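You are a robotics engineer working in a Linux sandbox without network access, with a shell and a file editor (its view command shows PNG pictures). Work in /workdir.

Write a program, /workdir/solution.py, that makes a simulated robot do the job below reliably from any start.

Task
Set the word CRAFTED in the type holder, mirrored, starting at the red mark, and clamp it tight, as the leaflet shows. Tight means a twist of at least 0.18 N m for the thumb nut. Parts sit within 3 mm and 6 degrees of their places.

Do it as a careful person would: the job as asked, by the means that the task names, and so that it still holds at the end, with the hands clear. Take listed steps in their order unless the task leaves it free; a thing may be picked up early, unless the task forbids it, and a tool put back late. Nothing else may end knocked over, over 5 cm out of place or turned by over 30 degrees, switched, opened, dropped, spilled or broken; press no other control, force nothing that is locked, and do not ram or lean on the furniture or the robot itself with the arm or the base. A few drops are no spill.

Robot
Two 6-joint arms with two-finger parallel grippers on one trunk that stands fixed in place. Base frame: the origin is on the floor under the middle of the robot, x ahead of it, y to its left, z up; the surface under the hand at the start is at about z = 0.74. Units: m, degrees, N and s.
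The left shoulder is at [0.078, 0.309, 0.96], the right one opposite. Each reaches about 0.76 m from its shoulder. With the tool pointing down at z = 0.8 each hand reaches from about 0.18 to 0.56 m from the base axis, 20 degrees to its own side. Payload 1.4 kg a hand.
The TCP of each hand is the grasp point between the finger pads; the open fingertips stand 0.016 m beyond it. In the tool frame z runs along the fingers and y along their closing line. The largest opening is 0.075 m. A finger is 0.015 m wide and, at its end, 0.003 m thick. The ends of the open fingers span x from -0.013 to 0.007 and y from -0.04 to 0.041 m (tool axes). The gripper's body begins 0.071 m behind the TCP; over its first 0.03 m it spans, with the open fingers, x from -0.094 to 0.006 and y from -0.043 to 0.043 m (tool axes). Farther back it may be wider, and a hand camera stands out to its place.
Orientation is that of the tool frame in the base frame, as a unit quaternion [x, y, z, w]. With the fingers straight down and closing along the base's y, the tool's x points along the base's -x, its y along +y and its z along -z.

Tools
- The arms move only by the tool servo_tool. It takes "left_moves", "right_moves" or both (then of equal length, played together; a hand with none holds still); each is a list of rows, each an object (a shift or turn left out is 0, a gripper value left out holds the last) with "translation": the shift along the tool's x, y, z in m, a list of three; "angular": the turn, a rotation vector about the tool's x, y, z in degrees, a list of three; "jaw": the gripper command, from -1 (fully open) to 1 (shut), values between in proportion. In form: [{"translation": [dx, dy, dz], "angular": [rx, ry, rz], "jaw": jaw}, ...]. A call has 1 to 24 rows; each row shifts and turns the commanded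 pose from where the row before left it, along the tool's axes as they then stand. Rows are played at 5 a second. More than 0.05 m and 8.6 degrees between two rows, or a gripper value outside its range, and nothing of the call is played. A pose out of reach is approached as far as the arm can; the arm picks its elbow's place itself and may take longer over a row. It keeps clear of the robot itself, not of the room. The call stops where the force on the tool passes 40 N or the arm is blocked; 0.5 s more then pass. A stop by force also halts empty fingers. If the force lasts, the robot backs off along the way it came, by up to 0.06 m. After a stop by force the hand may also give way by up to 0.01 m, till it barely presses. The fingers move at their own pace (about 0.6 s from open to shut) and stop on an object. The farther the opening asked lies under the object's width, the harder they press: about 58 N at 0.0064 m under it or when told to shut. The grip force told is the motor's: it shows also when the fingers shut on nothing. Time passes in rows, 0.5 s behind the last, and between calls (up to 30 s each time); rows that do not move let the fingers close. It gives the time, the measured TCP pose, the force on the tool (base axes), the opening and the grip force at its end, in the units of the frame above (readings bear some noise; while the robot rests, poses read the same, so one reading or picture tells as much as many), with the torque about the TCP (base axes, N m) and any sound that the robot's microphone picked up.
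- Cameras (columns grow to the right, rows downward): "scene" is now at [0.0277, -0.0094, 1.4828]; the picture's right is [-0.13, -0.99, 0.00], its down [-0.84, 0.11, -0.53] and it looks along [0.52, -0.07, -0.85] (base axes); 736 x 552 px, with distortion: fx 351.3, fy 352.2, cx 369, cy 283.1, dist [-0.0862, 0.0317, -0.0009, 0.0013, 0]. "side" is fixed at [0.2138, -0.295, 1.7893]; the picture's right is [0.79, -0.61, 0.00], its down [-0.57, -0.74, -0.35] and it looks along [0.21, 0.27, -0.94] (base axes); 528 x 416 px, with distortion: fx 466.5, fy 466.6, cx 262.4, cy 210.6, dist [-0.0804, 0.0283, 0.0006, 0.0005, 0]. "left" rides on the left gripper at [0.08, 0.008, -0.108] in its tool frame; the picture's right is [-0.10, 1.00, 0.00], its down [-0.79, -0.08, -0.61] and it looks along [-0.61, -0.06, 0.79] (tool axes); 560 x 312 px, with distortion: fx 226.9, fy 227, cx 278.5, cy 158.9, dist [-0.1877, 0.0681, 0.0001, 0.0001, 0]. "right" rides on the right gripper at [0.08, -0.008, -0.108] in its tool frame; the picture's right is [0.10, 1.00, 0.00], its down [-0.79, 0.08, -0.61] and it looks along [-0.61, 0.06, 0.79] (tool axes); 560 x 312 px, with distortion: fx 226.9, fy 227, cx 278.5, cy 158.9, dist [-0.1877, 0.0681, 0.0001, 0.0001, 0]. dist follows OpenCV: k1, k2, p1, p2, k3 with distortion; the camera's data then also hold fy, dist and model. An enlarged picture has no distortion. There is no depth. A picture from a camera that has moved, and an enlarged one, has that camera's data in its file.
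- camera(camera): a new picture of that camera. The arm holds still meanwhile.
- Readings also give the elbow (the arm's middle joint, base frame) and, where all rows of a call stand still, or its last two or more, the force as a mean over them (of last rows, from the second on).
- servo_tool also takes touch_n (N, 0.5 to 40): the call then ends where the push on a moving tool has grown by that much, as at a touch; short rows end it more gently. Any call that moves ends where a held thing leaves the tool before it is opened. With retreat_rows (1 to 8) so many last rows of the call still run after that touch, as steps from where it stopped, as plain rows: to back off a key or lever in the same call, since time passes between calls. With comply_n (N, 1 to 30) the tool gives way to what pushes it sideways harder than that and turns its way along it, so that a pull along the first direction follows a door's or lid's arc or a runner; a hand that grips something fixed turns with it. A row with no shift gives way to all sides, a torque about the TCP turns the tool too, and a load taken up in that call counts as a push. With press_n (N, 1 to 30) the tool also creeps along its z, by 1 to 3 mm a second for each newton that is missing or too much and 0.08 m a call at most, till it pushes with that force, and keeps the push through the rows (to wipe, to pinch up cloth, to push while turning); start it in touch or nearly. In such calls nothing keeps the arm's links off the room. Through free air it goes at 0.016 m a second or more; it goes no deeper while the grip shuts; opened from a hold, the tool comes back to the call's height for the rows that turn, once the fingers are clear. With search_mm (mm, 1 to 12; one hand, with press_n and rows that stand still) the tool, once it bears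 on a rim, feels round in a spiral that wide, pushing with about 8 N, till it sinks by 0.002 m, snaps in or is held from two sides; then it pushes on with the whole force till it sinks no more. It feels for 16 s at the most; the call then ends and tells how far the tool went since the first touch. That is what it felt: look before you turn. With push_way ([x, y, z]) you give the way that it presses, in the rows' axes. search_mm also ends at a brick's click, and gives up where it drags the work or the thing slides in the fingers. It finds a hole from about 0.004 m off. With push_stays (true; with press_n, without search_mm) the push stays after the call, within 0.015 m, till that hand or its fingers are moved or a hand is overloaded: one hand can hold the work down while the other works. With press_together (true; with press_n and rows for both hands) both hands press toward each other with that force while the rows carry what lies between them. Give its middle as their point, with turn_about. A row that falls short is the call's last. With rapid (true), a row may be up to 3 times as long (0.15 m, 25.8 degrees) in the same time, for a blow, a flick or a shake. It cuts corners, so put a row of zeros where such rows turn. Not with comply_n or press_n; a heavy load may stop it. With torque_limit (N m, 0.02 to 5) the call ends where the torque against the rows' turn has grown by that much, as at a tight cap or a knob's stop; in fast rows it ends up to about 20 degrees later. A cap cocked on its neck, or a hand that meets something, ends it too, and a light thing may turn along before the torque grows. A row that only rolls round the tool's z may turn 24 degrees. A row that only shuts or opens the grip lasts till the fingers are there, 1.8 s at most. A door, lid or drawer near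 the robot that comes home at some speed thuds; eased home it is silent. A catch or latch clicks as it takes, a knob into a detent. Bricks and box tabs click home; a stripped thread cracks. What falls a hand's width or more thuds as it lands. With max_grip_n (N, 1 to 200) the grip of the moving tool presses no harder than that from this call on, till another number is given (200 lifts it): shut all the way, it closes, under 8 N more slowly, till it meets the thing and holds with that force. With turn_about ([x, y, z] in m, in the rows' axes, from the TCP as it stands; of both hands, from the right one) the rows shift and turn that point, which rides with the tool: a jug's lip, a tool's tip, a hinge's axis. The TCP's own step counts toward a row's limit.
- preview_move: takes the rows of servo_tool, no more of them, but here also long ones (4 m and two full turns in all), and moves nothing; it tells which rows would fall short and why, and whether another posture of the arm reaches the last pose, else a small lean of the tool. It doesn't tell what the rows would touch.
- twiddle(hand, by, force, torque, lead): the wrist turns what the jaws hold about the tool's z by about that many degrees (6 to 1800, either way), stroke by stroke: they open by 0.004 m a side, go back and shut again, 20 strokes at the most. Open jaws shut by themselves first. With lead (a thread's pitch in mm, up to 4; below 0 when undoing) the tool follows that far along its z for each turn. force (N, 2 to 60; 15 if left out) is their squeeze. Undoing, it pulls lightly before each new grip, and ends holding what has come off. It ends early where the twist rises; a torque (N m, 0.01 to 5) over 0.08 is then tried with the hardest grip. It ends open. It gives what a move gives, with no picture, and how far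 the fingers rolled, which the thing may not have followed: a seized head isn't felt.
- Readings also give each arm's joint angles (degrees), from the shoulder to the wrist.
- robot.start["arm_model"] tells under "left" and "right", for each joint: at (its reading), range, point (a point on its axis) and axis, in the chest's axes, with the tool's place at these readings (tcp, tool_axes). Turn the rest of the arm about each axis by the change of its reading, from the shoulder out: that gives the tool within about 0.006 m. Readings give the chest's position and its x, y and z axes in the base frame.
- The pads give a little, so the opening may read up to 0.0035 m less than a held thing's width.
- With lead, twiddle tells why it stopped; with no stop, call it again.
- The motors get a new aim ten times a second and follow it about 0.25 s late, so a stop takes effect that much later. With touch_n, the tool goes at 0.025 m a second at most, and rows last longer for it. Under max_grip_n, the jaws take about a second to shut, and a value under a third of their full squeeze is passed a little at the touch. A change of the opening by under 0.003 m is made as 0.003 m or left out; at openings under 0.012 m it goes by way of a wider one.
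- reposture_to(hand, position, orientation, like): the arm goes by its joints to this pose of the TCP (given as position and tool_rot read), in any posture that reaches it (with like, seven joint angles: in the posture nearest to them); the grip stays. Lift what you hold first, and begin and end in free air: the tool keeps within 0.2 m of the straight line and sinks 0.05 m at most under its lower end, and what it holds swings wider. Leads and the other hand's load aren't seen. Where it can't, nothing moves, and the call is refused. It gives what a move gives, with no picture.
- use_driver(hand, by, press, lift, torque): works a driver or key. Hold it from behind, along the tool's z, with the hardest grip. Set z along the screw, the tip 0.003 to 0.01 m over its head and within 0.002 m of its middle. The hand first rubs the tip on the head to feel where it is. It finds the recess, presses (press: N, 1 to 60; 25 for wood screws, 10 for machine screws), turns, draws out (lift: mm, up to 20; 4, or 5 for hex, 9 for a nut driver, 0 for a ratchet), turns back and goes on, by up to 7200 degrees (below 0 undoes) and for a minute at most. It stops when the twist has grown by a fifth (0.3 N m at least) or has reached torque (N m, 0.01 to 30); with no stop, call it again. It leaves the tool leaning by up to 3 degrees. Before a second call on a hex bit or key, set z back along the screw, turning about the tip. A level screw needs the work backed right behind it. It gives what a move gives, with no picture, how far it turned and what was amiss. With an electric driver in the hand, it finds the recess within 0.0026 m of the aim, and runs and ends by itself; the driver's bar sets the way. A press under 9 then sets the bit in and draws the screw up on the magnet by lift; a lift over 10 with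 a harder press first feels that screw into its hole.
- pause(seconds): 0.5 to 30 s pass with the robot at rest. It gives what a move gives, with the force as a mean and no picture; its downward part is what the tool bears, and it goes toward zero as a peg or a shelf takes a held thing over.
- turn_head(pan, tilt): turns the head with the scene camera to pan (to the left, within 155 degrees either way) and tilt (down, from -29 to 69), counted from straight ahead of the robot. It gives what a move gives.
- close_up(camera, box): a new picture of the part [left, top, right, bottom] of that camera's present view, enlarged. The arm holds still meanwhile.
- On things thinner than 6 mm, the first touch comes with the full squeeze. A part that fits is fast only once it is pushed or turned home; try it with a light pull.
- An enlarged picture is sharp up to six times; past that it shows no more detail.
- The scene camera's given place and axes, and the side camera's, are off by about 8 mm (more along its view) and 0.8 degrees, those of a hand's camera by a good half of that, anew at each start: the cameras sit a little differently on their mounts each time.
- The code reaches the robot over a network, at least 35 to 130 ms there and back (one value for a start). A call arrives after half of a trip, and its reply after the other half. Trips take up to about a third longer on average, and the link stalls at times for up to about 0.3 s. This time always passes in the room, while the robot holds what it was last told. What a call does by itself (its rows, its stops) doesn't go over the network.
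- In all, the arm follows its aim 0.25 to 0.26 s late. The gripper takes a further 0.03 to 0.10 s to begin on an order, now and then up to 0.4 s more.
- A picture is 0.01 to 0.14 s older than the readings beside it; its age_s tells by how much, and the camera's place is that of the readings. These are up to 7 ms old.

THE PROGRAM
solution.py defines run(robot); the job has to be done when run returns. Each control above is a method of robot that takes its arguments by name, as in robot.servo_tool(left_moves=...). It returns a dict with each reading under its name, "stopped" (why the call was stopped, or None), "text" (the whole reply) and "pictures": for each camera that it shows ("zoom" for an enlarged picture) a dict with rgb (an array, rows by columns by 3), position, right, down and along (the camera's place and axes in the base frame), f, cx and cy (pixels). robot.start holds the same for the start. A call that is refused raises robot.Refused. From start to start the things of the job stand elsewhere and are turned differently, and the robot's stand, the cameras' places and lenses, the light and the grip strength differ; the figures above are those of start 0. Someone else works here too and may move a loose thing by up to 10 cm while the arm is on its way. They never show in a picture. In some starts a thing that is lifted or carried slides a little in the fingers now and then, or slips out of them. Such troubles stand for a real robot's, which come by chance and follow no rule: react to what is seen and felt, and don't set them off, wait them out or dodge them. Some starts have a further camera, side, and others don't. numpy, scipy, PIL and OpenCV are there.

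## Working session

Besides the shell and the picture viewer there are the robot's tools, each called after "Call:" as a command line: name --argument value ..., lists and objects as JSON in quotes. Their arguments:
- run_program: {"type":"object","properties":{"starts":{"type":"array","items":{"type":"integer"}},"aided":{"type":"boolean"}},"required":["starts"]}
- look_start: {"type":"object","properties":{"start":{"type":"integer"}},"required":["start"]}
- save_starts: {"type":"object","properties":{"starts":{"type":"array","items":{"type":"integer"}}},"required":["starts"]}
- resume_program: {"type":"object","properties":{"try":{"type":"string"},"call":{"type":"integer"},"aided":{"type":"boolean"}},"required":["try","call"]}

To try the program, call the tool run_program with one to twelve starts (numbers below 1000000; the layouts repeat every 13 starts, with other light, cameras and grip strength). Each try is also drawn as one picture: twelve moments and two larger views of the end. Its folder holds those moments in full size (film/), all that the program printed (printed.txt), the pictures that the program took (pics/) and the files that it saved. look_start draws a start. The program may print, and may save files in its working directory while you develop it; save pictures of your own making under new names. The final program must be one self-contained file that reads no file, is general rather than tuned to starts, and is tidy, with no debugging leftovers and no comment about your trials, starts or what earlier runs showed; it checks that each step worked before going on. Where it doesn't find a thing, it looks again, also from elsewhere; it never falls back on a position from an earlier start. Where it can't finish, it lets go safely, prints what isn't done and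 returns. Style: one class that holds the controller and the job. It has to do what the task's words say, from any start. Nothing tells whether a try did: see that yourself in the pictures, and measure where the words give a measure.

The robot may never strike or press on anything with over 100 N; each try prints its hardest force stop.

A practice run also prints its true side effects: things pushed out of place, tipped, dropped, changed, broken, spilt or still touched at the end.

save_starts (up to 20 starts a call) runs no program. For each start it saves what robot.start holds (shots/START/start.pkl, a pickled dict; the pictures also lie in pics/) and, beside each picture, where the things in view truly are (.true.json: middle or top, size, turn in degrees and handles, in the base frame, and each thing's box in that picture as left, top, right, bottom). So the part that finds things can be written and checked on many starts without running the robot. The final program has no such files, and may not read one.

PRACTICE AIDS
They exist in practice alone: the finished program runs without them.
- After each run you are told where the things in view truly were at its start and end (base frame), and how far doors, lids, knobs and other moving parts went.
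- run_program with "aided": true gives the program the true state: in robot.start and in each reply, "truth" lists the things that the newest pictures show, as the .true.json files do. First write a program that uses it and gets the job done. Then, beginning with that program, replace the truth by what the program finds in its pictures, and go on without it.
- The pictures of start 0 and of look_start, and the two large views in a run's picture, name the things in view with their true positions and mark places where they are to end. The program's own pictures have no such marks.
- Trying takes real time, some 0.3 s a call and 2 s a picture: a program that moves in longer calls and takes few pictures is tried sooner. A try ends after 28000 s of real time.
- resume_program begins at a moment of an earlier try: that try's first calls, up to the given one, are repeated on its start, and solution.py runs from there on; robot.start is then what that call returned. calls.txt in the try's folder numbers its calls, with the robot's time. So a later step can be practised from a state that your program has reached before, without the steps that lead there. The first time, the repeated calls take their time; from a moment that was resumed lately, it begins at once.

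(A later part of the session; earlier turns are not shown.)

```bash
cd /workdir && cat src/e_job.py
```

```text
# ---------------------------------------------------------------- the job

TRAVEL_HEIGHT = TABLE + 0.052
OVERVIEW = (0.5, 0.0, TABLE)
STAND = block("robot's stand", np.array([(-0.2, -0.42), (-0.2, 0.42), (0.2, 0.42), (0.2, -0.42)]), 0.135)
SWIVELS, TILTS = np.arange(0, 360, 15), np.arange(-40, 56, 5)
AWKWARD = 0.5 * ((TILTS - 15) / 35) ** 2
SPOTS = np.array([(x, y) for x in np.arange(0.29, 0.48, 0.03) for y in np.arange(-0.28, 0.29, 0.04)])
SPARE, NUT_ROOM = 0.005, 0.042
NUT_DOWN = PLATE_TOP + 2.3
TWIST = 0.3
TIGHTENING = (1, -1, 1)
PATIENCE = 10


@cache
def spot_tools():
    """The tool's poses on a piece that stands on the table, by spot, heading and tilt."""
    tools = np.array([[grip_pose((0, 0), yaw, tilt, TABLE + 0.012, TABLE + 0.027) for tilt in TILTS] for yaw in SWIVELS])
    return np.array([shifted(tools, [*spot, 0]) for spot in SPOTS])


@cache
def spot_penalties():
    """What those poses cost by their tilt; infinite where the hand would come near the robot's stand."""
    body = hand_points(26)[1]
    room = np.array([clearance(placed(tools, body), [STAND]) for tools in spot_tools()])
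    return np.where(room < 0.012, np.inf, AWKWARD)


def onward(efforts, ends):
    """The cost of going on from each spot and heading, given what each grip (arm, swivel, tilt) costs at its far end."""
    return np.min([(np.roll(efforts, -k, 2) + ends[:, None, None, k]).min((0, 3)) for k in range(len(SWIVELS))], 0) + 1.5


def setback(reason):
    """A step went wrong in a way that a new look at the table may mend."""
    raise InterruptedError(reason)


class Typesetter:
    """Sets the word in the holder and clamps it: look at the table, do the next thing that is missing, look again."""

    def __init__(self, robot):
        self.robot = robot
        self.reply = robot.start
        self.lenses = robot.start["pictures"]
        self.arms = [self.new_arm(name) for name in ARM_BASES]
        self.head = None
        self.overview = None
        self.holder = self.plate = self.plate_home = self.turning = None
        self.fixtures, self.boards, self.loose, self.row = [], [], [], []
        self.nuts, self.tight, self.nut_rests, self.failed_grips = {}, [], [], []
        self.plate_on = False
        self.detours = self.stalls = 0

    # ------------------------------------------------------------ readings and motion

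    def new_arm(self, name):
        base = np.add(ARM_BASES[name], [0, 0, self.reply["chest position"][2]])
        T = self.reading(name)
        q = ik(base, T)
        return Record(name=name, base=base, outward=np.sign(base[1]), read=q, slack=np.zeros(6), goal=q, aim=T, way=np.zeros(6), lag=LAG_ON.copy(),
                      error=np.zeros(15), doubt=ARM_DOUBT.copy(), looked_from=q, eye=inv(T) @ camera_pose(self.lenses[name]),
                      opening=0.075, held=None, hold=None, hold_known=False, refuge=None, parked=False, calibrated=False)

    def reading(self, name):
        return pose(self.reply[name + "_position"], Rotation.from_quat(self.reply[name + "_tool_rot"]).as_matrix())

    def call(self, control, **arguments):
        reply = getattr(self.robot, control)(**arguments)
        if "left_position" in reply:
            self.reply = reply
            for arm in self.arms:
                arm.read = ik(arm.base, self.reading(arm.name))
                arm.opening = reply[arm.name + "_gripper_width"]
        return reply

    def true_pose(self, arm, q):
        """Where the fingers are when the links stand at q, by what the hand's camera has shown so far."""
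        return nudged(shifted(fk(arm.base, q + arm.error[:6]), arm.error[6:9]), arm.error[9:])

    def tool(self, arm):
        return self.true_pose(arm, arm.read + arm.slack)

    def joints_for(self, arm, T):
        """The joint readings at which the fingers come to T, at the end of an exact move."""
        return ik(arm.base, shifted(nudged(T, -arm.error[9:]), -arm.error[6:9])) - arm.error[:6] + APPROACH * PLAY

    def play(self, arm, rows, **options):
        """Send rows to the robot. Gives the reason if the arm stopped early; the command then rests at the measured pose."""
        arm.parked = False
        for first in range(-(-len(rows) % 24), len(rows), 24):
            reply = self.call("servo_tool", **{arm.name + "_moves": rows[max(first, 0):first + 24]}, **options)
            stopped = reply["stopped"] or "fell short" * any("out of reach" in key for key in reply)
            if stopped:
                arm.goal, arm.aim, arm.way = arm.read, self.reading(arm.name), np.zeros(6)
                return stopped
        return None

    def follow(self, arm, path, jaw=None, **options):
        """Lead the joints along a path, each aimed ahead by its lag."""
        rows = []
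        for q in path:
            q = np.clip(q, *JOINT_RANGE)
            arm.way = np.where(np.abs(q - arm.goal) > 0.03, np.sign(q - arm.goal), arm.way)
            rows += rows_to(arm, fk(arm.base, q + arm.way * np.where(arm.way == APPROACH, arm.lag, LAG_BACK)))
            arm.slack, arm.goal = np.clip(arm.slack - (q - arm.goal), -PLAY, PLAY), q
        if jaw is not None:
            rows[0]["jaw"] = jaw
        return self.play(arm, rows, **options)

    def relax(self, arm):
        """Take the command back to where the hand is, so that it neither presses nor springs when the jaws open."""
        arm.goal, arm.way = arm.read, np.zeros(6)
        self.play(arm, rows_to(arm, self.reading(arm.name)))

    def aim_afresh(self, arm):
        """Set the robot's command outright to the arm's goal; rows only change it, and it is altered where they fall short."""
        T = fk(arm.base, arm.goal)
        with suppress(self.robot.Refused):
            self.call("reposture_to", hand=arm.name, position=T[:3, 3].tolist(), like=self.reply[arm.name + "_joint angles"],
                      orientation=Rotation.from_matrix(T[:3, :3]).as_quat().tolist())
            arm.aim, arm.way = T, np.zeros(6)

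    def move(self, arm, path, **options):
        if min(q[2] for q in path) < min(JOINT_RANGE[0, 2], arm.goal[2]) - 0.5:
            setback(f"the {arm.name} arm doesn't reach that far")
        if stopped := self.follow(arm, path, **options):
            setback(f"the {arm.name} arm {stopped}")

    def set_jaw(self, arm, opening, **options):
        self.call("servo_tool", **{arm.name + "_moves": [{"jaw": jaw_for(opening)}] * 7}, **options)

    def upwards(self, arm, rise, step=0.012):
        count = int(abs(rise) / step) + 1
        return [lifted(arm.base, arm.goal, rise * (i + 1) / count) for i in range(count)]

    def hand_cloud(self, arm):
        """Points of the hand and of what it holds, in the tool frame."""
        points = list(hand_points(round(arm.opening / MM)))
        if arm.held:
            points.append(apply(arm.hold, arm.held.form.corners))
        return np.concatenate(points)

    def travel(self, arm, q, jaw=None):
        """Go to joints q, or to straight above them, just high enough to pass over everything."""
        cloud = self.hand_cloud(arm)

        def lowest(joints):
            return apply(self.true_pose(arm, joints), cloud)[:, 2].min()

        def route(corners):
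            line = [p for a, b in zip(corners, corners[1:]) for p in between(a, b, int(np.max(np.abs(b - a) / [4, 5, 6, 7, 7, 7.5])) + 1)]
            heights = np.linspace(*np.maximum([lowest(arm.goal), lowest(q)], TRAVEL_HEIGHT), len(line) + 1)[1:]
            return [lifted(arm.base, p, height - lowest(p)) for p, height in zip(line, heights)]

        def room(path):
            return clearance(np.array([apply(self.true_pose(arm, p), cloud) for p in path]), self.fixtures + [STAND]).min()

        def drawn_in(joints):
            return joints + 0.5 * (np.r_[joints[0], 15, 95, 55, joints[4:]] - joints)

        path = route([arm.goal, q])
        if room(path) < 0.015:
            path = max(path, route([arm.goal, drawn_in(arm.goal), drawn_in(q), q]), key=room)
        rise = TRAVEL_HEIGHT - lowest(arm.goal)
        self.move(arm, (self.upwards(arm, rise) if rise > 0.002 else []) + path, jaw=jaw)

    def settle(self, arm, q, across=0.004, along=0.004):
        """Come down on joints q from just above, and again while the readings are off by too much across or along the way.

        Gives False if the hand keeps stopping short, as on something that is in its way.
        """
        short = 0
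        for attempt in range(6):
            height = fk(arm.base, arm.goal)[2, 3] - fk(arm.base, q)[2, 3]
            path = self.upwards(arm, 0.036 - height) if height < 0.03 else []
            top, middle = lifted(arm.base, q, max(height, 0.036)) - APPROACH * BACK_OFF, lifted(arm.base, q, 0.021)
            self.move(arm, path + [top - APPROACH * 0.2, top] + between(top, middle, 5) + between(middle, q, 5))
            arm.lag = np.clip(arm.lag + 0.33 * APPROACH * (q - arm.read), LAG_ON - 1.2, LAG_ON + 1.2)
            miss, slack = gap(fk(arm.base, q), fk(arm.base, arm.read)), 1 + 0.1 * attempt
            short = short + 1 if miss[2] > max(0.004, along * slack) else 0
            if short == 3 or "leant on" in self.reply["text"]:
                return False
            if np.linalg.norm(miss[:2]) < across * slack and abs(miss[2]) < along * slack:
                break
        return True

    def park(self, arm):
        if not arm.parked:
            self.travel(arm, np.array([40 * arm.outward, -5, 105, 73, 0, 0]))
            self.aim_afresh(arm)
            arm.parked = True

    def hover(self, arm, q, jaw=None):
        """With the other arm out of the way, come to rest above joints q. It ends with an exact move, so that a look from there holds."""
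        for other in self.arms:
            if other is not arm:
                self.park(other)
        self.travel(arm, q, jaw)
        self.settle(arm, arm.goal, 0.008, 0.006)

    # ------------------------------------------------------------ pictures

    def zoom(self, camera, eye, point, times):
        """A view of a camera at pose eye, enlarged around a point."""
        lens = self.lenses[camera]
        local = apply(inv(eye), point)
        xy = local[:2] / max(local[2], 0.02)
        xy /= max(1.0, np.linalg.norm(xy) / 1.3)
        r2 = xy @ xy
        pixel = np.array([lens["cx"], lens["cy"]]) + lens["f"] * xy * (1 + lens["dist"][0] * r2 + lens["dist"][1] * r2 * r2)
        size = np.array(lens["rgb"].shape[1::-1])
        half = size / times / 2
        pixel = np.clip(pixel, half, size - half)
        return view_of(self.call("close_up", camera=camera, box=np.r_[pixel - half, pixel + half].tolist())["pictures"]["zoom"], eye)

    def obstacles(self, without=None):
        items = [self.holder, self.plate, *self.row, *self.nuts.values(), *self.loose, *self.fixtures]
        items = [item for item in items if item and not (item.name == "unknown" and self.on_holder(item))]
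        return [item for item in items if item is not without and all(item is not arm.held for arm in self.arms)]

    def mounted(self):
        """What sits in its place in the holder."""
        return [*self.row, *[self.plate] * self.plate_on, *self.nuts.values()]

    def members(self, item):
        """The things that are measured as one with a thing: the holder goes with what sits still in it."""
        return [item] + [part for part in self.mounted() if item is self.holder and part is not self.turning]

    def assembly(self, item):
        return joined([(part.form, inv(item.T) @ part.T) for part in self.members(item)]) if item is self.holder else item.form

    def covers(self, arm, item):
        """What may hide parts of a thing from the hand's camera."""
        tool, skipped = self.tool(arm), self.fixtures + self.members(item)
        parts = [(other.form, other.T) for other in self.obstacles(item) if other not in skipped and apart(other.T, item.T) < 0.2]
        if arm.held and arm.held is not item:
            parts.append((arm.held.form, tool @ arm.hold))
        return parts + [(finger_shape(round(arm.opening / MM, 1)), tool)]

    def calibrate_eye(self, arm):
        """Find where the hand's camera really sits, from its view of the fingertips."""
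        self.travel(arm, ik(arm.base, pose([0.36, 0.2 * arm.outward, TABLE + 0.13], hand_turn(0, -5))))
        sights = []
        for opening in (0.016, 0.04, 0.075):
            self.set_jaw(arm, opening + 0.001)
            view = self.zoom(arm.name, arm.eye, [0, 0, 0.003], 3.2)
            sights.append((view, [(finger_shape(round(arm.opening / MM, 1)), pose())]))
        view, ((form, _),) = sights[-1]
        starts = [best_shift(view, form, pose(arm.eye[:3, 2] * depth * MM), (), 0.014)[1] for depth in range(-15, 16, 5)]
        fits = [refine(sights, T, pose(), spread_of(0.01, 0.2), reaches=(10, 8, 6, 6, 4, 4, 3, 2, 2)) for T in starts]
        best = max(fits, key=lambda result: result.support)
        if best.support < 0.4:
            setback(f"the {arm.name} camera doesn't show the fingertips clearly")
        arm.eye = inv(best.T) @ arm.eye

    def error_map(self, arm, item):
        """How a thing's seen pose shifts with each part of the arm's error."""
        lever = np.eye(6)
        lever[:3, 3:] = np.cross(item.T[:3, 3] - self.tool(arm)[:3, 3], np.eye(3))
        return lever @ np.hstack([jacobian(arm.base, arm.read + arm.error[:6]), np.eye(6)[:, :3], np.eye(6)])

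    def glance(self, arm, point, times):
        """A new view of the hand's camera. What was known of the arm's error fades with the way it has come since the last."""
        keep = np.exp(-np.linalg.norm(arm.read - arm.looked_from) / 40)
        fade = np.diag([1] * 9 + [keep] * 6)
        arm.error, arm.looked_from = fade @ arm.error, arm.read
        fresh = block_diag(np.eye(6) * 0.1 ** 2, np.eye(3) * 1e-7, (1 - keep ** 2) * LOCAL_DOUBT + spread_of(0.0008, 0.15))
        arm.doubt = fade @ arm.doubt @ fade + fresh
        return self.zoom(arm.name, self.tool(arm) @ arm.eye, point, times)

    def look(self, arm, item, reach, view):
        """Find a thing in a view of the hand's camera, and share what differs between the thing's pose and the arm's error."""
        view.T = self.tool(arm) @ arm.eye
        H = self.error_map(arm, item)
        spread = item.doubt + H @ arm.doubt @ H.T
        found = locate(view, self.assembly(item), item.T, 4 * spread, self.covers(arm, item), reach)
        if found.support < 0.42 or found.count < 40:
            return False
        seen = inv(view.T) @ found.T
        along = np.r_[unit(item.T[:3, 3] - view.T[:3, 3]), 0, 0, 0]
        noise = found.spread + spread_of(0.0001, 0.1) + np.outer(along, along) * 0.0005 ** 2
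        miss = gap(item.T, found.T)
        own = item.doubt
        if miss @ np.linalg.solve(spread + noise, miss) > 40:
            own = own + spread_of([0.02, 0.02, 0.004], [3, 3, 20])
        weight = np.linalg.inv(own + H @ arm.doubt @ H.T + noise)
        before = item.T
        for _ in range(3):
            miss = gap(item.T, self.tool(arm) @ arm.eye @ seen)
            arm.error = arm.error - arm.doubt @ H.T @ weight @ miss
            item.T = nudged(item.T, own @ weight @ miss)
        for part in self.mounted() * (item is self.holder):
            part.T = item.T @ inv(before) @ part.T
        arm.doubt = arm.doubt - arm.doubt @ H.T @ weight @ H @ arm.doubt
        return True

    def look_at_held(self, arm, view):
        """Measure how the held thing sits in the fingers. Once that is known, its distance is kept unless it has clearly slid."""
        tool, item = self.tool(arm), arm.held
        view.T, item.T = tool @ arm.eye, tool @ arm.hold
        axes, covers = block_diag(tool[:3, :3], tool[:3, :3]), self.covers(arm, item)
        free = axes @ spread_of([0.002, 0.0007, 0.002], [1.5, 5, 1.5]) @ axes.T
        found = locate(view, item.form, item.T, free, covers, 0.006, axis=tool[:3, 1])
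        if arm.hold_known:
            along = np.r_[unit(item.T[:3, 3] - view.T[:3, 3]), 0, 0, 0]
            same = fit(view, item.form, item.T, spread_of(0.0002, 0.3) - np.outer(along, along) * 0.000199 ** 2, covers, reaches=(3, 2, 2))
            found = found if found.support > same.support + 0.12 else same
        if found.support < 0.3:
            return False
        arm.hold, arm.hold_known = inv(tool) @ found.T, True
        return True

    def calibrate_arm(self, arm):
        """Learn the arm's joint offsets from the holder, seen from two postures."""
        towards = self.holder.T[:3, 3] - arm.base
        distance = min(np.linalg.norm(towards[:2]) - 0.06, 0.47)
        place = arm.base * [1, 1, 0] + turn("z", heading(towards)) @ [distance, 0, TABLE + 0.13]
        seen = 0
        for swivel, tilt in ((0, 18), (-35, 25), (30, 12), (0, 30)):
            self.hover(arm, self.joints_for(arm, pose(place, hand_turn(heading(towards) + swivel * arm.outward, tilt))))
            seen += self.look(arm, self.holder, 0.02 if seen else 0.05, self.glance(arm, middle_of(self.holder), 1.4))
            if seen == 2:
                return
        if not seen:
            setback(f"the {arm.name} camera doesn't find the holder")

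    def calibrate(self, arm):
        if not arm.calibrated:
            self.calibrate_eye(arm)
            self.calibrate_arm(arm)
            self.park(arm)
            arm.calibrated = True
```

```bash
cd /workdir && cat src/f_survey.py
```

```text
    # ------------------------------------------------------------ the survey of the table

    def head_view(self, point, times):
        return self.zoom("scene", self.head, point, times)

    def survey(self):
        """Park the arms and bring the list of things up to date; loose things that look unchanged are not examined again."""
        for arm in self.arms:
            self.park(arm)
        if self.holder is None:
            self.call("turn_head", pan=(0, 15, -15)[self.stalls % 3], tilt=56)
            self.head, self.overview = camera_pose(self.call("camera", camera="scene")["pictures"]["scene"]), None
        view = self.head_view(OVERVIEW, 1.3)
        sight = sight_of(view, lambda point: self.head_view(point, 5.8))
        changed, self.overview = differences(self.overview, view), view
        self.loose = [item for item in self.loose if item.support > 0.5 and not (changed & silhouette(view, item, 2)).any()]
        close = self.find_holder(sight)
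        self.find_fixtures(sight)
        if self.plate is None or self.on_holder(self.plate) or (changed & silhouette(view, self.plate, 4)).any():
            self.find_plate(sight)
        if self.plate is None and len(self.row) == len(ROW):
            self.read_plate(close)
        if len(self.row) < len(ROW) or self.plate and not self.on_holder(self.plate):
            self.read_row(close)
        self.read_studs(close)
        self.find_loose(sight)

    def find_fixtures(self, sight):
        """The leaflet, the duster and the boards."""
        view, seen, free = sight.view, sight.materials, sight.table & ~silhouette(sight.view, self.holder, 2)
        self.fixtures, self.boards = [], []
        solid = morph(morph((seen.grey | seen.red) & free & (seen.light > -0.15), cv2.MORPH_CLOSE, 15), cv2.MORPH_OPEN, 17)
        for pixels in blobs(solid, 3000):
            points = on_plane(view, pixels, TABLE)[:, :2]
            right, left = (points[np.argmin(points @ [1, s])] for s in (1, -1))
            along = unit(left - right)
            back = np.array([along[1], -along[0]])
            right, left = (right + along * extreme + back * (np.quantile((points - right) @ back, 0.01) - 0.003)
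                           for extreme in (-0.008, (left - right) @ along + 0.008))
            self.fixtures.append(block("leaflet", [right, left, left + 0.2 * back, right + 0.2 * back], 0.25, 0.1 * back))
            free &= ~silhouette(view, self.fixtures[-1], 1)
        for pixels in blobs(morph(morph(seen.brass & free, cv2.MORPH_CLOSE, 3), cv2.MORPH_OPEN, 9), 1500):
            cloth = filled(view, pixels, 4) & ~seen.green
            outline = cv2.convexHull(on_plane(view, np.argwhere(cloth)[:, ::-1], TABLE)[:, :2].astype(np.float32))[:, 0]
            self.fixtures.append(block("duster", outline.astype(float), 0.034))
            free &= ~morph(cloth, cv2.MORPH_DILATE, 5)
        for pixels in blobs(morph(morph(seen.wood & free, cv2.MORPH_OPEN, 3), cv2.MORPH_CLOSE, 5), 2000):
            self.boards.append(block("board", oblong(view, pixels, TABLE + BOARD / 2).corners, BOARD))
        self.fixtures += self.boards

    def ground(self, place):
        """The height of the table, the board or the holder at a place."""
        supports = [self.holder, *self.boards, *[self.plate] * self.plate_on]
        return max(TABLE, *(1 - cast(item.form, item.T, [place[0], place[1], 1], -UP[None])[0][0] for item in supports))

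    def footing(self, view, point, height):
        """Where a thing rests if a spot at this height over its foot is seen in line with a point."""
        for level in TABLE + np.array([SLOT_FLOOR * MM, PLATE_TOP * MM, HOLDER_TOP * MM, BOARD, 0]):
            place = on_plane(view, project(view, point), level + height) - height * UP
            if abs(self.ground(place) - level) < 0.002:
                break
        return place

    def on_holder(self, item, margin=0.01):
        x, y, _ = np.abs(apply(inv(self.holder.T), middle_of(item)))
        return x < HOLDER_END * MM + margin and y < 0.03 + margin

    def find_holder(self, sight):
        """Find the holder by its shape and its red mark. Gives a close view of it, whose pose is put right by it."""
        form, mark = holder_shape(), [0.053, -0.028, 0]
        marks = [on_plane(sight.view, pixels.mean(0), TABLE + 0.015) for pixels in blobs(sight.materials.red & sight.table, 20)]
        guesses = [flat([*bar.middle, TABLE], bar.yaw + half) for bar in dark_bars(sight, 0.19) for half in (0, 180)]
        guesses = [T for T in guesses if any(apart(apply(T, mark), point) < 0.025 for point in marks)]
        if self.holder:
            still = any(apart(apply(self.holder.T, mark), point) < 0.012 for point in marks)
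            guesses.insert(0 if still else len(guesses), self.holder.T)
        for T in guesses:
            view = self.head_view(apply(T, [0, 0, 0.015]), 5.5)
            covers = [(item.form, T @ inv(self.holder.T) @ item.T) for item in self.mounted()] if self.holder else ()
            found = locate(view, form, T, spread_of([0.015, 0.015, 0.0003 if self.holder else 0.015], [0.3, 0.3, 3]), covers, 0.02)
            if found.support > 0.35:
                break
        else:
            self.holder, self.plate, self.plate_on, self.row, self.nuts = None, None, False, [], {}
            setback("the holder is not to be seen")
        level = flat([*found.T[:2, 3], TABLE], yaw_of(found.T))
        view.T = level @ inv(found.T) @ view.T
        if self.holder is None:
            self.head = sight.view.T = view.T
        for part in self.mounted():
            part.T = level @ inv(self.holder.T) @ part.T
        self.holder = thing("holder", form, level, doubt=spread_of([0.0015, 0.0015, 0.0005], [0.15, 0.15, 0.8]))
        sight.close_views.append(view)
        return view

    def find_plate(self, sight):
        """Find the plate on its rails or elsewhere on the table; a part of it may lie on the holder."""
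        form, self.plate, self.plate_on = plate_shape(), None, False
        for bar in dark_bars(sight, 0.06, [self.holder] + [item for item in self.fixtures if item.name == "leaflet"]):
            hidden = turn("z", bar.yaw)[:2, 0] * max(PLATE_LENGTH - bar.length, 0) / 2
            middle = min(bar.middle + hidden, bar.middle - hidden, key=lambda place: apart(place, self.holder.T))
            view = sight.closer([*middle, TABLE + 0.016])
            sight.close_views.append(view)
            found = self.fit_plate(view, flat([*middle, TABLE + 0.016], wrap(bar.yaw + 90, 180) - 90))
            self.note2("plate", round(bar.length, 3), round(found.support, 2), round(found.T[2, 3], 4), round(lean_of(found.T), 1))
            if found.support > 0.5:
                level = lean_of(found.T) < 0.5 and found.T[2, 3] < TABLE + 0.018
                self.plate = thing("plate", form, found.T, doubt=spread_of([0.002, 0.002, 0.003], [2, 2, 1]) * (1 if level else 3))
                self.plate_home = found.T if level or self.plate_home is None else self.plate_home
                return

    def fit_plate(self, view, T):
        """Fit the plate in line with pose T: level on its rails or on the table, or else as it may lie on other things."""
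        def rested(start):
            """The lowest pose on the same line of sight at which the plate cuts through nothing."""
            poses = np.array([pose(on_plane(view, project(view, start[:3, 3]), TABLE + z), start[:3, :3]) for z in np.arange(45) * MM])
            points = placed(poses, form.points)
            return poses[np.argmax((clearance(points, [self.holder, *self.row, *self.boards]) > -0.001) & (points[..., 2].min(1) > TABLE - 0.001))]

        form, on_board = plate_shape(), clearance(np.array([[[*T[:2, 3], TABLE]]]), self.boards)[0] < 0.005
        start = pose(on_plane(view, project(view, T[:3, 3]), TABLE + (BOARD + RAILS) * on_board), T[:3, :3])
        level = locate(view, form, start, spread_of([0.01, 0.01, 0.0001], [0.1, 0.1, 3]), (), 0.015)
        cuts = rested(level.T)[2, 3] > level.T[2, 3] + 0.002
        if level.support > 0.66 and not cuts:
            return level
        tilted = locate(view, form, rested(level.T), spread_of([0.015, 0.015, 0.003], 4), (), 0.025)
        tilted.T = rested(tilted.T)
        return tilted if cuts or tilted.support > level.support + 0.05 else level

    def read_plate(self, close):
        """Find the plate seated on the holder or lying askew on it."""
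        form, seat, covers = plate_shape(), self.holder.T @ pose([0, 0, PLATE_SEAT * MM]), [(item.form, item.T) for item in self.row]
        seated = fit(close, form, seat, spread_of(0.0003, 0.2), covers, reaches=(3, 2, 2))
        askew = [locate(close, form, nudged(seat, [0, 0, 0.016, 0, 0, np.radians(angle)]), spread_of([0.02, 0.02, 0.002], [3, 3, 4]), (), 0.04)
                 for angle in range(-12, 13, 6) if seated.support < 0.5]
        for found in askew:
            found.support -= 0.3 - 0.03 * self.stalls
        best = max([seated, *askew], key=lambda found: found.support)
        if best.support > 0.3:
            self.plate_on = best is seated
            self.plate = thing("plate", form, seat if self.plate_on else best.T, doubt=spread_of([0.004, 0.004, 0.006], [5, 3, 1]))

    def read_row(self, view):
        """The pieces that stand in the slot in their order. One that is short of its place counts if the next one can push it up."""
        holder, known, self.row = self.holder.T, len(self.row), []
        for index, name in enumerate(ROW):
            form, T = piece_shape(name), self.face_in_slot(view, name) if name in GLYPHS else holder @ packed(name)
            if T is None:
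                break
            covers = [(self.holder.form, holder), (plate_shape(), holder @ pose([0, 0, PLATE_SEAT * MM]))]
            covers += [(item.form, item.T) for item in self.row[-1:]]
            found = fit(view, form, T, spread_of([0.003, 0.003, 0.0001], [0.3, 0.3, 3]), covers, 0.003 * (name == SPACER))
            x, y, _ = apply(inv(holder @ packed(name)), found.T[:3, 3])
            play = 0.003 if index < known or name == SPACER else min(0.0012 + 0.0004 * self.stalls, 0.0026)
            room = sum(WIDTHS[other] for other in ROW[index + 2:]) * MM - 0.008
            self.note2("row", name, round(found.support, 2), round(x * 1e3, 1), round(y * 1e3, 1))
            if name == SPACER and (found.support < 0.5 or any(item.name == SPACER and item.sure for item in self.loose)):
                break
            if found.support < 0.35 or abs(y) > 0.0013 or not -max(play, room) < x < 0.003:
                break
            self.row.append(thing(name, form, holder @ packed(name) @ pose([x, 0, 0])))

    def face_in_slot(self, view, name):
        """The pose of a letter whose face shows the right way round at its place in the row, or a little short of it."""
        T = self.holder.T @ packed(name)
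        for short in (0.001, 0.007):
            match = read_face(view, apply(T, [-short, 0, 0]), T[2, 3] + 0.03, 0.004, name)
            if match.name == name and match.score > 0.55 and abs(wrap(match.yaw - yaw_of(T))) < 15:
                return flat([*match.place, T[2, 3]], yaw_of(T))
        return None

    def read_studs(self, view):
        """The nuts that sit on the studs."""
        self.nuts = {}
        for side in (1, -1) * self.plate_on:
            fits = [fit(view, nut_shape(), self.holder.T @ pose([side * STUD_AT * MM, 0, z * MM]), spread_of([0.0002, 0.0002, 0.002], 0.3))
                    for z in (PLATE_TOP, PLATE_TOP + 3, THREAD_START)]
            found = max(fits, key=lambda result: result.support)
            self.note2("stud", side, round(found.support, 2), round((found.T[2, 3] - TABLE) * 1e3, 1))
            if found.support > 0.45 and found.T[2, 3] < TABLE + (THREAD_START + 2) * MM:
                self.nuts[side] = thing("nut", nut_shape(), found.T, doubt=spread_of([0.0002, 0.0002, 0.002], 0.5))

    def unexplained(self, sight):
        """The part of a view where a loose thing may yet be found."""
        view, seen = sight.view, sight.materials
        holder = silhouette(view, self.holder, 2)
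        free = sight.table & (~holder | seen.brass | (seen.light > np.median(np.r_[seen.light[holder], 0]) + 0.5))
        for item in [*self.row, *self.nuts.values(), *self.loose, *self.fixtures[:-len(self.boards) or None]]:
            free &= ~silhouette(view, item, 2)
        if self.plate and not self.plate_on:
            free &= ~silhouette(view, self.plate, 2) | morph(seen.brass, cv2.MORPH_OPEN, 4)
        for x in (-STUD_AT, STUD_AT):
            free &= ~filled(view, project(view, apply(self.holder.T, np.array(box(x - 3, x + 3, -3, 3, HOLDER_TOP, STUD_TOP)) * MM)), 2)
        for arm in self.arms:
            fingers, body = (apply(self.tool(arm), points) for points in hand_points(round(arm.opening / MM)))
            for points in np.split(fingers, 2) + [body] * arm.parked:
                free &= ~filled(view, project(view, points), 6)
        return free

    def find_loose(self, sight):
        """Name the small brass and grey things that aren't known yet."""
        view, seen, free = sight.view, sight.materials, self.unexplained(sight)
        bare = ~np.any([silhouette(view, item, 4) for item in [self.holder, *self.boards]], 0)
        for mask, least, examine in ((seen.brass | seen.wood & bare, 1e-4, self.examine_brass), (seen.grey, 0.5e-4, self.examine_grey)):
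            for _ in range(25):
                left = blobs(morph(mask & free, cv2.MORPH_OPEN, 2))
                if not left:
                    break
                centre = on_plane(view, left[0].mean(0), TABLE + 0.018)
                if len(left[0]) * (np.linalg.norm(centre - view.T[:3, 3]) / view.f) ** 2 < least:
                    break
                item = examine(close_view(sight, centre), centre, on_plane(view, left[0], TABLE + 0.018))
                if item and silhouette(view, item, 2)[tuple(left[0].astype(int).T[::-1])].mean() > 0.15:
                    item.sure = item.stance == "upright" and item.support > 0.55 and not self.on_holder(item, 0.03)
                    free &= ~silhouette(view, item, 2)
                else:
                    outline = oblong(view, left[0], TABLE + 0.015).corners
                    item = block("unknown", outline + 0.002 * unit(outline - outline.mean(0) + 1e-4), 0.03)
                    free &= ~filled(view, left[0], 1)
                self.loose.append(item)

    def examine_brass(self, view, centre, points):
        """The letter that stands near centre, or else how a brass piece lies there."""
        level = TABLE + 0.033
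        match = read_face(view, read_face(view, centre, level, min(np.abs(points - centre).max(), 0.03)).place, level, 0.008)
        if match.score > 0.52:
            form, foot = piece_shape(match.name), self.footing(view, [*match.place, level], 0.03)
            found = fit(view, form, flat(foot, match.yaw), spread_of([0.002, 0.002, 0.0002], [0.3, 0.3, 5]))
            letter = thing(match.name, form, found.T, support=max(match.score, found.support))
            if match.score + found.support > 1.22 and self.has_room(letter):
                return letter
        return self.best_guess(view, centre, [("brass", piece_shape("brass"), stance) for stance in (*LYING, "head")], 0.4)

    def examine_grey(self, view, centre, points):
        nut = self.best_guess(view, centre, kinds_of("nut")[:1], 0.35)
        if nut and nut.support > 0.55:
            return nut
        kinds = kinds_of("nut")[1:] if self.plate_on else kinds_of(SPACER)[:3]
        return self.best_guess(view, centre, kinds, nut.support + 0.1 if nut else 0.4) or nut

    def best_guess(self, view, centre, kinds, least, nearby=False, leans=(0,)):
        """Try each kind (name, shape, stance) at all yaws near a point; the best fit, if its support is enough.

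        From nearby the search is wider and the thing's tilt is fitted too. What lies may be tried at further leans.
        """
        spread = spread_of([0.006, 0.006, 0.005], [12, 12, 10]) if nearby else spread_of([0.003, 0.003, 0.0002], [0.5, 0.5, 8])
        guesses = []
        for name, form, stance in kinds:
            for lean in leans if stance in LYING else (0,):
                R = turn("y", lean) @ STANCES[stance]
                height = np.ptp(form.corners @ R[2])
                foot = self.footing(view, centre, 0.7 * height)
                for yaw in range(0, 1 if (name, stance) == ("nut", "upright") else 360, 15):
                    score, T = best_shift(view, form, resting(form, R, foot, yaw), (), 0.016 if nearby else 0.008)
                    T = resting(form, R, self.footing(view, middle_of(thing(name, form, T)), height / 2), yaw)
                    guesses.append((score, thing(name, form, T, stance)))
        best = None
        for _, item in sorted(guesses, key=lambda guess: -guess[0])[:10 * len(leans)]:
            found = fit(view, item.form, item.T, spread, reaches=(10, 8, 6, 5, 4, 3, 2, 2) if nearby else (5, 4, 3, 2, 2))
            item.T, item.support = found.T, found.support
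            if found.support > least and self.has_room(item):
                best, least = item, found.support
        return best

    def has_room(self, item):
        """Whether a thing can be where it seems to be, and not inside the holder or what sits in it."""
        return clearance(middle_of(item)[None, None], [self.holder, *self.mounted()])[0] > 0.003

    def inspect(self, item, name):
        """Look at a doubtful thing from close by, to tell whether it is the one named and how it rests."""
        centre = middle_of(item)
        tools = np.array([pose(centre + 0.035 * UP, hand_turn(yaw, tilt)) for yaw in SWIVELS for tilt in (0, 10, 20, 30, 40, 50)])
        tools[:, :3, 3] += 0.02 * tools[:, :3, 0] - 0.02 * tools[:, :3, 2]
        costs = np.array([self.reach_cost(arm, tools) for arm in self.arms]) + self.tightness(tools, 0.075, None)
        costs += np.abs(tools[:, 2, 0]) + np.cos(np.arange(len(tools)) * (1 + self.stalls)) * 0.2 * self.stalls
        a, k = np.unravel_index(costs.argmin(), costs.shape)
        found = None
        if np.isfinite(costs[a, k]):
            self.hover(self.arms[a], self.joints_for(self.arms[a], tools[k]), jaw=-1)
            view = self.glance(self.arms[a], centre, 2.2)
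            found = self.best_guess(view, centre, kinds_of(name), 0.45, True, (0, -45, 45) if self.on_holder(item) else (0,))
        if found is None:
            item.name, item.tried = "unknown", item.tried + [name]
            return
        if name in GLYPHS and found.stance == "upright":
            face = apply(found.T, [0, 0, 0.03])
            match = read_face(view, face, face[2], 0.004)
            found.name, found.form = match.name, piece_shape(match.name)
            found.T = found.T @ flat((0, 0, 0), 90 * round((match.yaw - yaw_of(found.T)) / 90))
        found.sure, found.doubt, stance = True, spread_of(0.0015, 3), STANCES[found.stance]
        foot = self.footing(view, middle_of(found), np.ptp(found.form.corners @ stance[2]) / 2)
        level = resting(found.form, stance, foot, heading(found.T[:3, :3] @ stance[0]))
        if lean_of(level @ inv(found.T)) < 9 and abs(level[2, 3] - found.T[2, 3]) < 0.008:
            found.T, found.doubt = level, spread_of([0.002, 0.002, 0.001], [0.7, 0.7, 2.5])
        self.loose = [other for other in self.loose if other is not item] + [found]

    def look_around(self):
        """Look over the table with the hands' cameras, for what the head doesn't show."""
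        for arm in self.arms:
            for swing in (-35, -5, 25):
                self.hover(arm, np.array([swing * arm.outward, 20, 75, 55, 0, 0]), jaw=-1)
                ahead = self.tool(arm) @ arm.eye @ [0, 0, 0.2, 1]
                sight = sight_of(self.glance(arm, ahead[:3], 1.2), lambda point: self.glance(arm, point, 2.5))
                if self.plate is None:
                    self.find_plate(sight)
                self.find_loose(sight)

    def find(self, name, near):
        """The loose thing of this name that is nearest to a place; doubtful things are inspected until one is sure."""
        for looked_around in (False, True):
            alike = [name] + ["brass"] * (name in GLYPHS) + ["unknown"] + [SPACER, "nut"] * (name not in GLYPHS and looked_around)
            while candidates := [item for item in self.loose if item.name in alike and name not in item.tried]:
                item = min(candidates, key=lambda c: alike.index(c.name) + apart(middle_of(c), near) - self.on_holder(c) / 2)
                if item.sure and item.name in alike[:1] + ["brass"]:
                    return item
                if item.sure:
                    item.tried = item.tried + [name]
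                else:
                    self.inspect(item, name)
            if not looked_around:
                self.look_around()
        self.overview = None
        return setback(f"the {name} is not to be seen")

    def find_nut(self, near):
        """A nut looks the same from both faces, so which is its top is told by how it was last put down there."""
        nut = self.find("nut", near)
        last = next((T for T in self.nut_rests if apart(T, nut.T) < (0.1 if nut.stance == "side" else 0.03)), nut.T)
        if last[:3, 2] @ nut.T[:3, 2] < -0.5:
            nut.T, nut.stance = nut.T @ NUT_OVER, nut.stance.replace("upright", "head")
        return nut
```

```bash
cd /workdir && cat src/g_plan.py
```

```text
    # ------------------------------------------------------------ planning

    def tightness(self, tools, opening, item, grace=0.0):
        """A cost for each of some tool poses: it grows as the hand nears other things, and where a grip has just failed."""
        fingers, body = (placed(tools, points) for points in hand_points(round(opening / MM)))
        others = self.obstacles(item) + [STAND]
        room = np.minimum(clearance(fingers, others), np.minimum(clearance(body, others), body[..., 2].min(1) - TABLE) - 0.005)
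        failures = sum(np.linalg.norm((tools - T) * [1, 1, 1, 8], axis=(1, 2)) < 0.2 for T in self.failed_grips)
        touches = (room < 0.001 - grace) | (fingers[..., 2].min(1) < TABLE - grace)
        return np.where(touches, np.inf, 2 * np.maximum(1 - room / 0.008, 0) ** 2 + failures)

    def reach_cost(self, arm, tools):
        nominal = tools.copy()
        nominal[..., :3, 3] -= arm.error[6:9]
        return strain(ik(arm.base, nominal) - arm.error[:6])

    def grace(self):
        """By how much tighter places are tried when the work stalls."""
        return np.clip(self.stalls - 3, 0, 3) * MM

    def grip_costs(self, item, swivels, spare, without):
        """What it costs each arm to have its hand on a thing, by swivel and tilt."""
        costs = np.full((len(self.arms), len(SWIVELS), len(TILTS)), np.inf)
        for k in np.flatnonzero(np.isin(SWIVELS, swivels)):
            tools = np.array([grip_on(item, SWIVELS[k], tilt) for tilt in TILTS])
            costs[:, k] = [self.reach_cost(arm, tools) + AWKWARD for arm in self.arms]
            able = np.isfinite(costs[:, k]).any(0)
            width = width_across(item, tools[0])[1]
            costs[:, k, able] += self.tightness(tools[able], width + 2 * spare, without, self.grace())
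            if spare:
                costs[:, k, able] += np.where(np.isinf(self.tightness(tools[able], width, without, self.grace() + MM)), 8, 0)
        return costs

    def spot_costs(self, arm, item):
        """How hard it is for an arm to work on a thing on the table, by spot, heading and tilt."""
        others = self.obstacles(item)
        near, far = (clearance(np.array([ring(*spot, TABLE + 0.003, radius, 12) for spot in SPOTS]), others) for radius in (0.02, 0.065))
        return self.reach_cost(arm, spot_tools()) + spot_penalties() + np.where(near < 0.02, np.inf, 1 - far / 0.03)[:, None, None]

    def plan(self, item, goal, wanted):
        """The next move that brings a thing towards its goal: straight there, or first to a free spot, turned or set upright."""
        swivels = SWIVELS if item.name == "nut" else (0, 180)
        turns = swivels if item.name in ("nut", SPACER) else (0,)
        ends = self.grip_costs(thing(item.name, item.form, goal), swivels, 0.0, item)
        ends[..., TILTS > STRETCHED] = np.inf
        twins = np.array([np.roll(ends, -int(angle / 15), 1) for angle in turns])
        picks = self.grip_costs(item, SWIVELS, SPARE, item)
        if not is_round(item):
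            picks += np.array([0, 3, 4, np.inf])[np.abs(wrap(SWIVELS, 90)).astype(int) // 15, None]
        direct = picks + twins
        twin, a, k, j = np.unravel_index(direct.argmin(), direct.shape)
        limit = direct.min() if wanted and lean_of(item.T) < 8 else np.inf
        detour = self.plan_detour(item, picks, twins.min(0), limit - 2 * self.detours)
        if detour or not np.isfinite(limit):
            return detour
        item.T = item.T @ flat((0, 0, 0), -turns[twin])
        return Record(arm=self.arms[a], grip=inv(item.T) @ grip_on(item, (SWIVELS[k] + turns[twin]) % 360, TILTS[j]), rest=None)

    def plan_detour(self, item, picks, ends, limit):
        """The best move to a free spot, if it and what must follow cost less than limit.

        An option holds the grips' costs, the tilt at which each is put down, the cost of going on from each spot and
        bearing, and by how many swivels the hand's heading leads that bearing. What doesn't stand is tipped by a quarter turn.
        """
        efforts = np.array([self.spot_costs(arm, item) for arm in self.arms])
        then, squared = onward(efforts, ends), (np.arange(len(SWIVELS)) + 3) // 6 * 6
        options = [(picks, TILTS, then, squared)]
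        if item.stance != "upright":
            then = np.minimum(then, then.min() + 4)
            then = np.roll(then + np.roll(then, 12, 1), 6 * (item.stance == "front"), 1) / 2
            if item.stance == "head":
                then = np.minimum(efforts[..., 0], np.roll(efforts[..., TILTS == STRETCHED][..., 0], 12, 2)).min(0)
            swing, allowed = (98, 20) if item.stance == "front" else (90, 12)
            options, rightings = [], np.full_like(picks, np.inf)
            for k, sign in ((0, 1), (12, -1)):
                tilts = np.clip(np.round((TILTS + sign * swing) / 5).astype(int) * 5, -35, 45)
                lean = np.abs(TILTS + sign * swing - tilts)
                extra = np.full(picks.shape[1:], np.inf)
                extra[... if is_round(item) else k] = np.where(lean > allowed, np.inf, 1.5 * (lean / allowed) ** 2)
                options.append((picks + extra, tilts, then, np.full_like(squared, k)))
                rest = (efforts + np.roll(then, k, 1)[..., None]).min((1, 2))[:, np.searchsorted(TILTS, tilts)]
                rightings = np.minimum(rightings, extra + rest[:, None])
            options.append((picks, TILTS, onward(efforts, rightings), squared))
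        best = None
        for takes, tilts, then, leads in options:
            a, k, j = np.nonzero(np.isfinite(takes))
            yaw = (leads[k, None] + np.arange(len(SWIVELS))) % len(SWIVELS)
            total = takes[a, k, j][:, None, None] + efforts[a[:, None], :, yaw, np.searchsorted(TILTS, tilts[j])[:, None]] + then.T
            for index in np.argsort(total, None)[:1500]:
                n, y, spot = np.unravel_index(index, total.shape)
                if total[n, y, spot] >= limit:
                    break
                pick = grip_on(item, SWIVELS[k[n]], TILTS[j[n]])
                hold = hold_on(item, pick)
                tool = set_down_pose(item.form, hold, SPOTS[spot], SWIVELS[yaw[n, y]], tilts[j[n]])
                cost = total[n, y, spot] + self.tightness(tool[None], width_across(item, pick)[1] + 2 * SPARE, item)[0]
                if cost < limit:
                    best, limit = Record(arm=self.arms[a[n]], grip=inv(item.T) @ pick, rest=tool @ hold), cost
        return best

    def plan_plate(self, plate, goal):
        """The move of the plate to its goal. Far away it is taken with a cant, which it may lose in the fingers."""
        ways = np.array(list(product((0, 180), TILTS[TILTS >= 0], (0, -3, 3, -6, 6))))
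        best, least = None, np.inf
        for along in (0.0, 0.012, -0.012, 0.024, -0.024, 0.036, -0.036):
            picks, squares = (np.array([plate_grip(plate, *way, along) for way in ways * [1, 1, k]]) for k in (1, 0))
            width = width_across(plate, squares[0])[1]
            awkward = ((ways[:, 1] - 15) / 35) ** 2 + (ways[:, 2] / 6) ** 2 + self.tightness(picks, width + 2 * SPARE, plate, self.grace())
            for arm, half in product(self.arms, (0, 180)):
                turned = plate.T @ flat((0, 0, 0), half)
                ends = [shifted(goal, 0.004 * UP) @ inv(turned) @ tools for tools in (picks, squares)]
                costs = awkward + self.reach_cost(arm, picks) + np.mean([self.reach_cost(arm, tools) for tools in ends], 0)
                costs += self.tightness(ends[0], width, plate)
                if costs.min() < least:
                    best, least = Record(arm=arm, turned=turned, grip=inv(turned) @ picks[costs.argmin()], rest=None), costs.min()
            if best:
                plate.T = best.turned
                return best
        return None

    def refuge(self, arm, item):
        """Where the thing just taken can be put down if its move fails: back where it was, unless that is on the holder."""
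        if not self.on_holder(item):
            return item.T
        if item.name == "plate":
            return self.plate_home @ flat((0, 0, 0), 180 * (self.plate_home[:3, 0] @ item.T[:3, 0] < 0))
        tilt = np.abs(TILTS - np.degrees(np.arcsin(-self.tool(arm)[2, 0]))).argmin()
        efforts = self.spot_costs(arm, item)[..., tilt]
        spot, yaw = np.unravel_index(efforts.argmin(), efforts.shape)
        return set_down_pose(item.form, arm.hold, SPOTS[spot], SWIVELS[yaw], TILTS[tilt]) @ arm.hold

    def plan_strokes(self, nut):
        """The arm, tilt and headings of the widest stroke that turns a nut on its stud."""
        best = None
        for arm in self.arms:
            yaws = heading(nut.T[:3, 3] - arm.base) + np.arange(90, -91, -5)
            for tilt in range(10, 41, 5):
                tools = np.array([self.stroke_pose(nut, yaw, tilt) for yaw in yaws])
                cost = self.reach_cost(arm, tools) + 0.5 * self.tightness(tools, NUT_ROOM, nut)
                for limit in (0.2, 0.5, 1, 2):
                    for run in np.split(np.arange(len(yaws)), np.flatnonzero(np.diff(cost < limit)) + 1):
                        merit = len(run) - 0.2 * abs(tilt - 15) - 20 * limit
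                        if len(run) > 8 and cost[run[0]] < limit and (best is None or merit > best.merit):
                            best = Record(arm=arm, nut=nut, tilt=tilt, first=yaws[run[0]], last=yaws[run[-1]], merit=merit)
        return best

    def stroke_pose(self, nut, yaw, tilt):
        return grip_pose(nut.T[:3, 3], yaw, tilt, nut.T[2, 3] + 0.004, nut.T[2, 3] + NUT_HEIGHT * MM)
```

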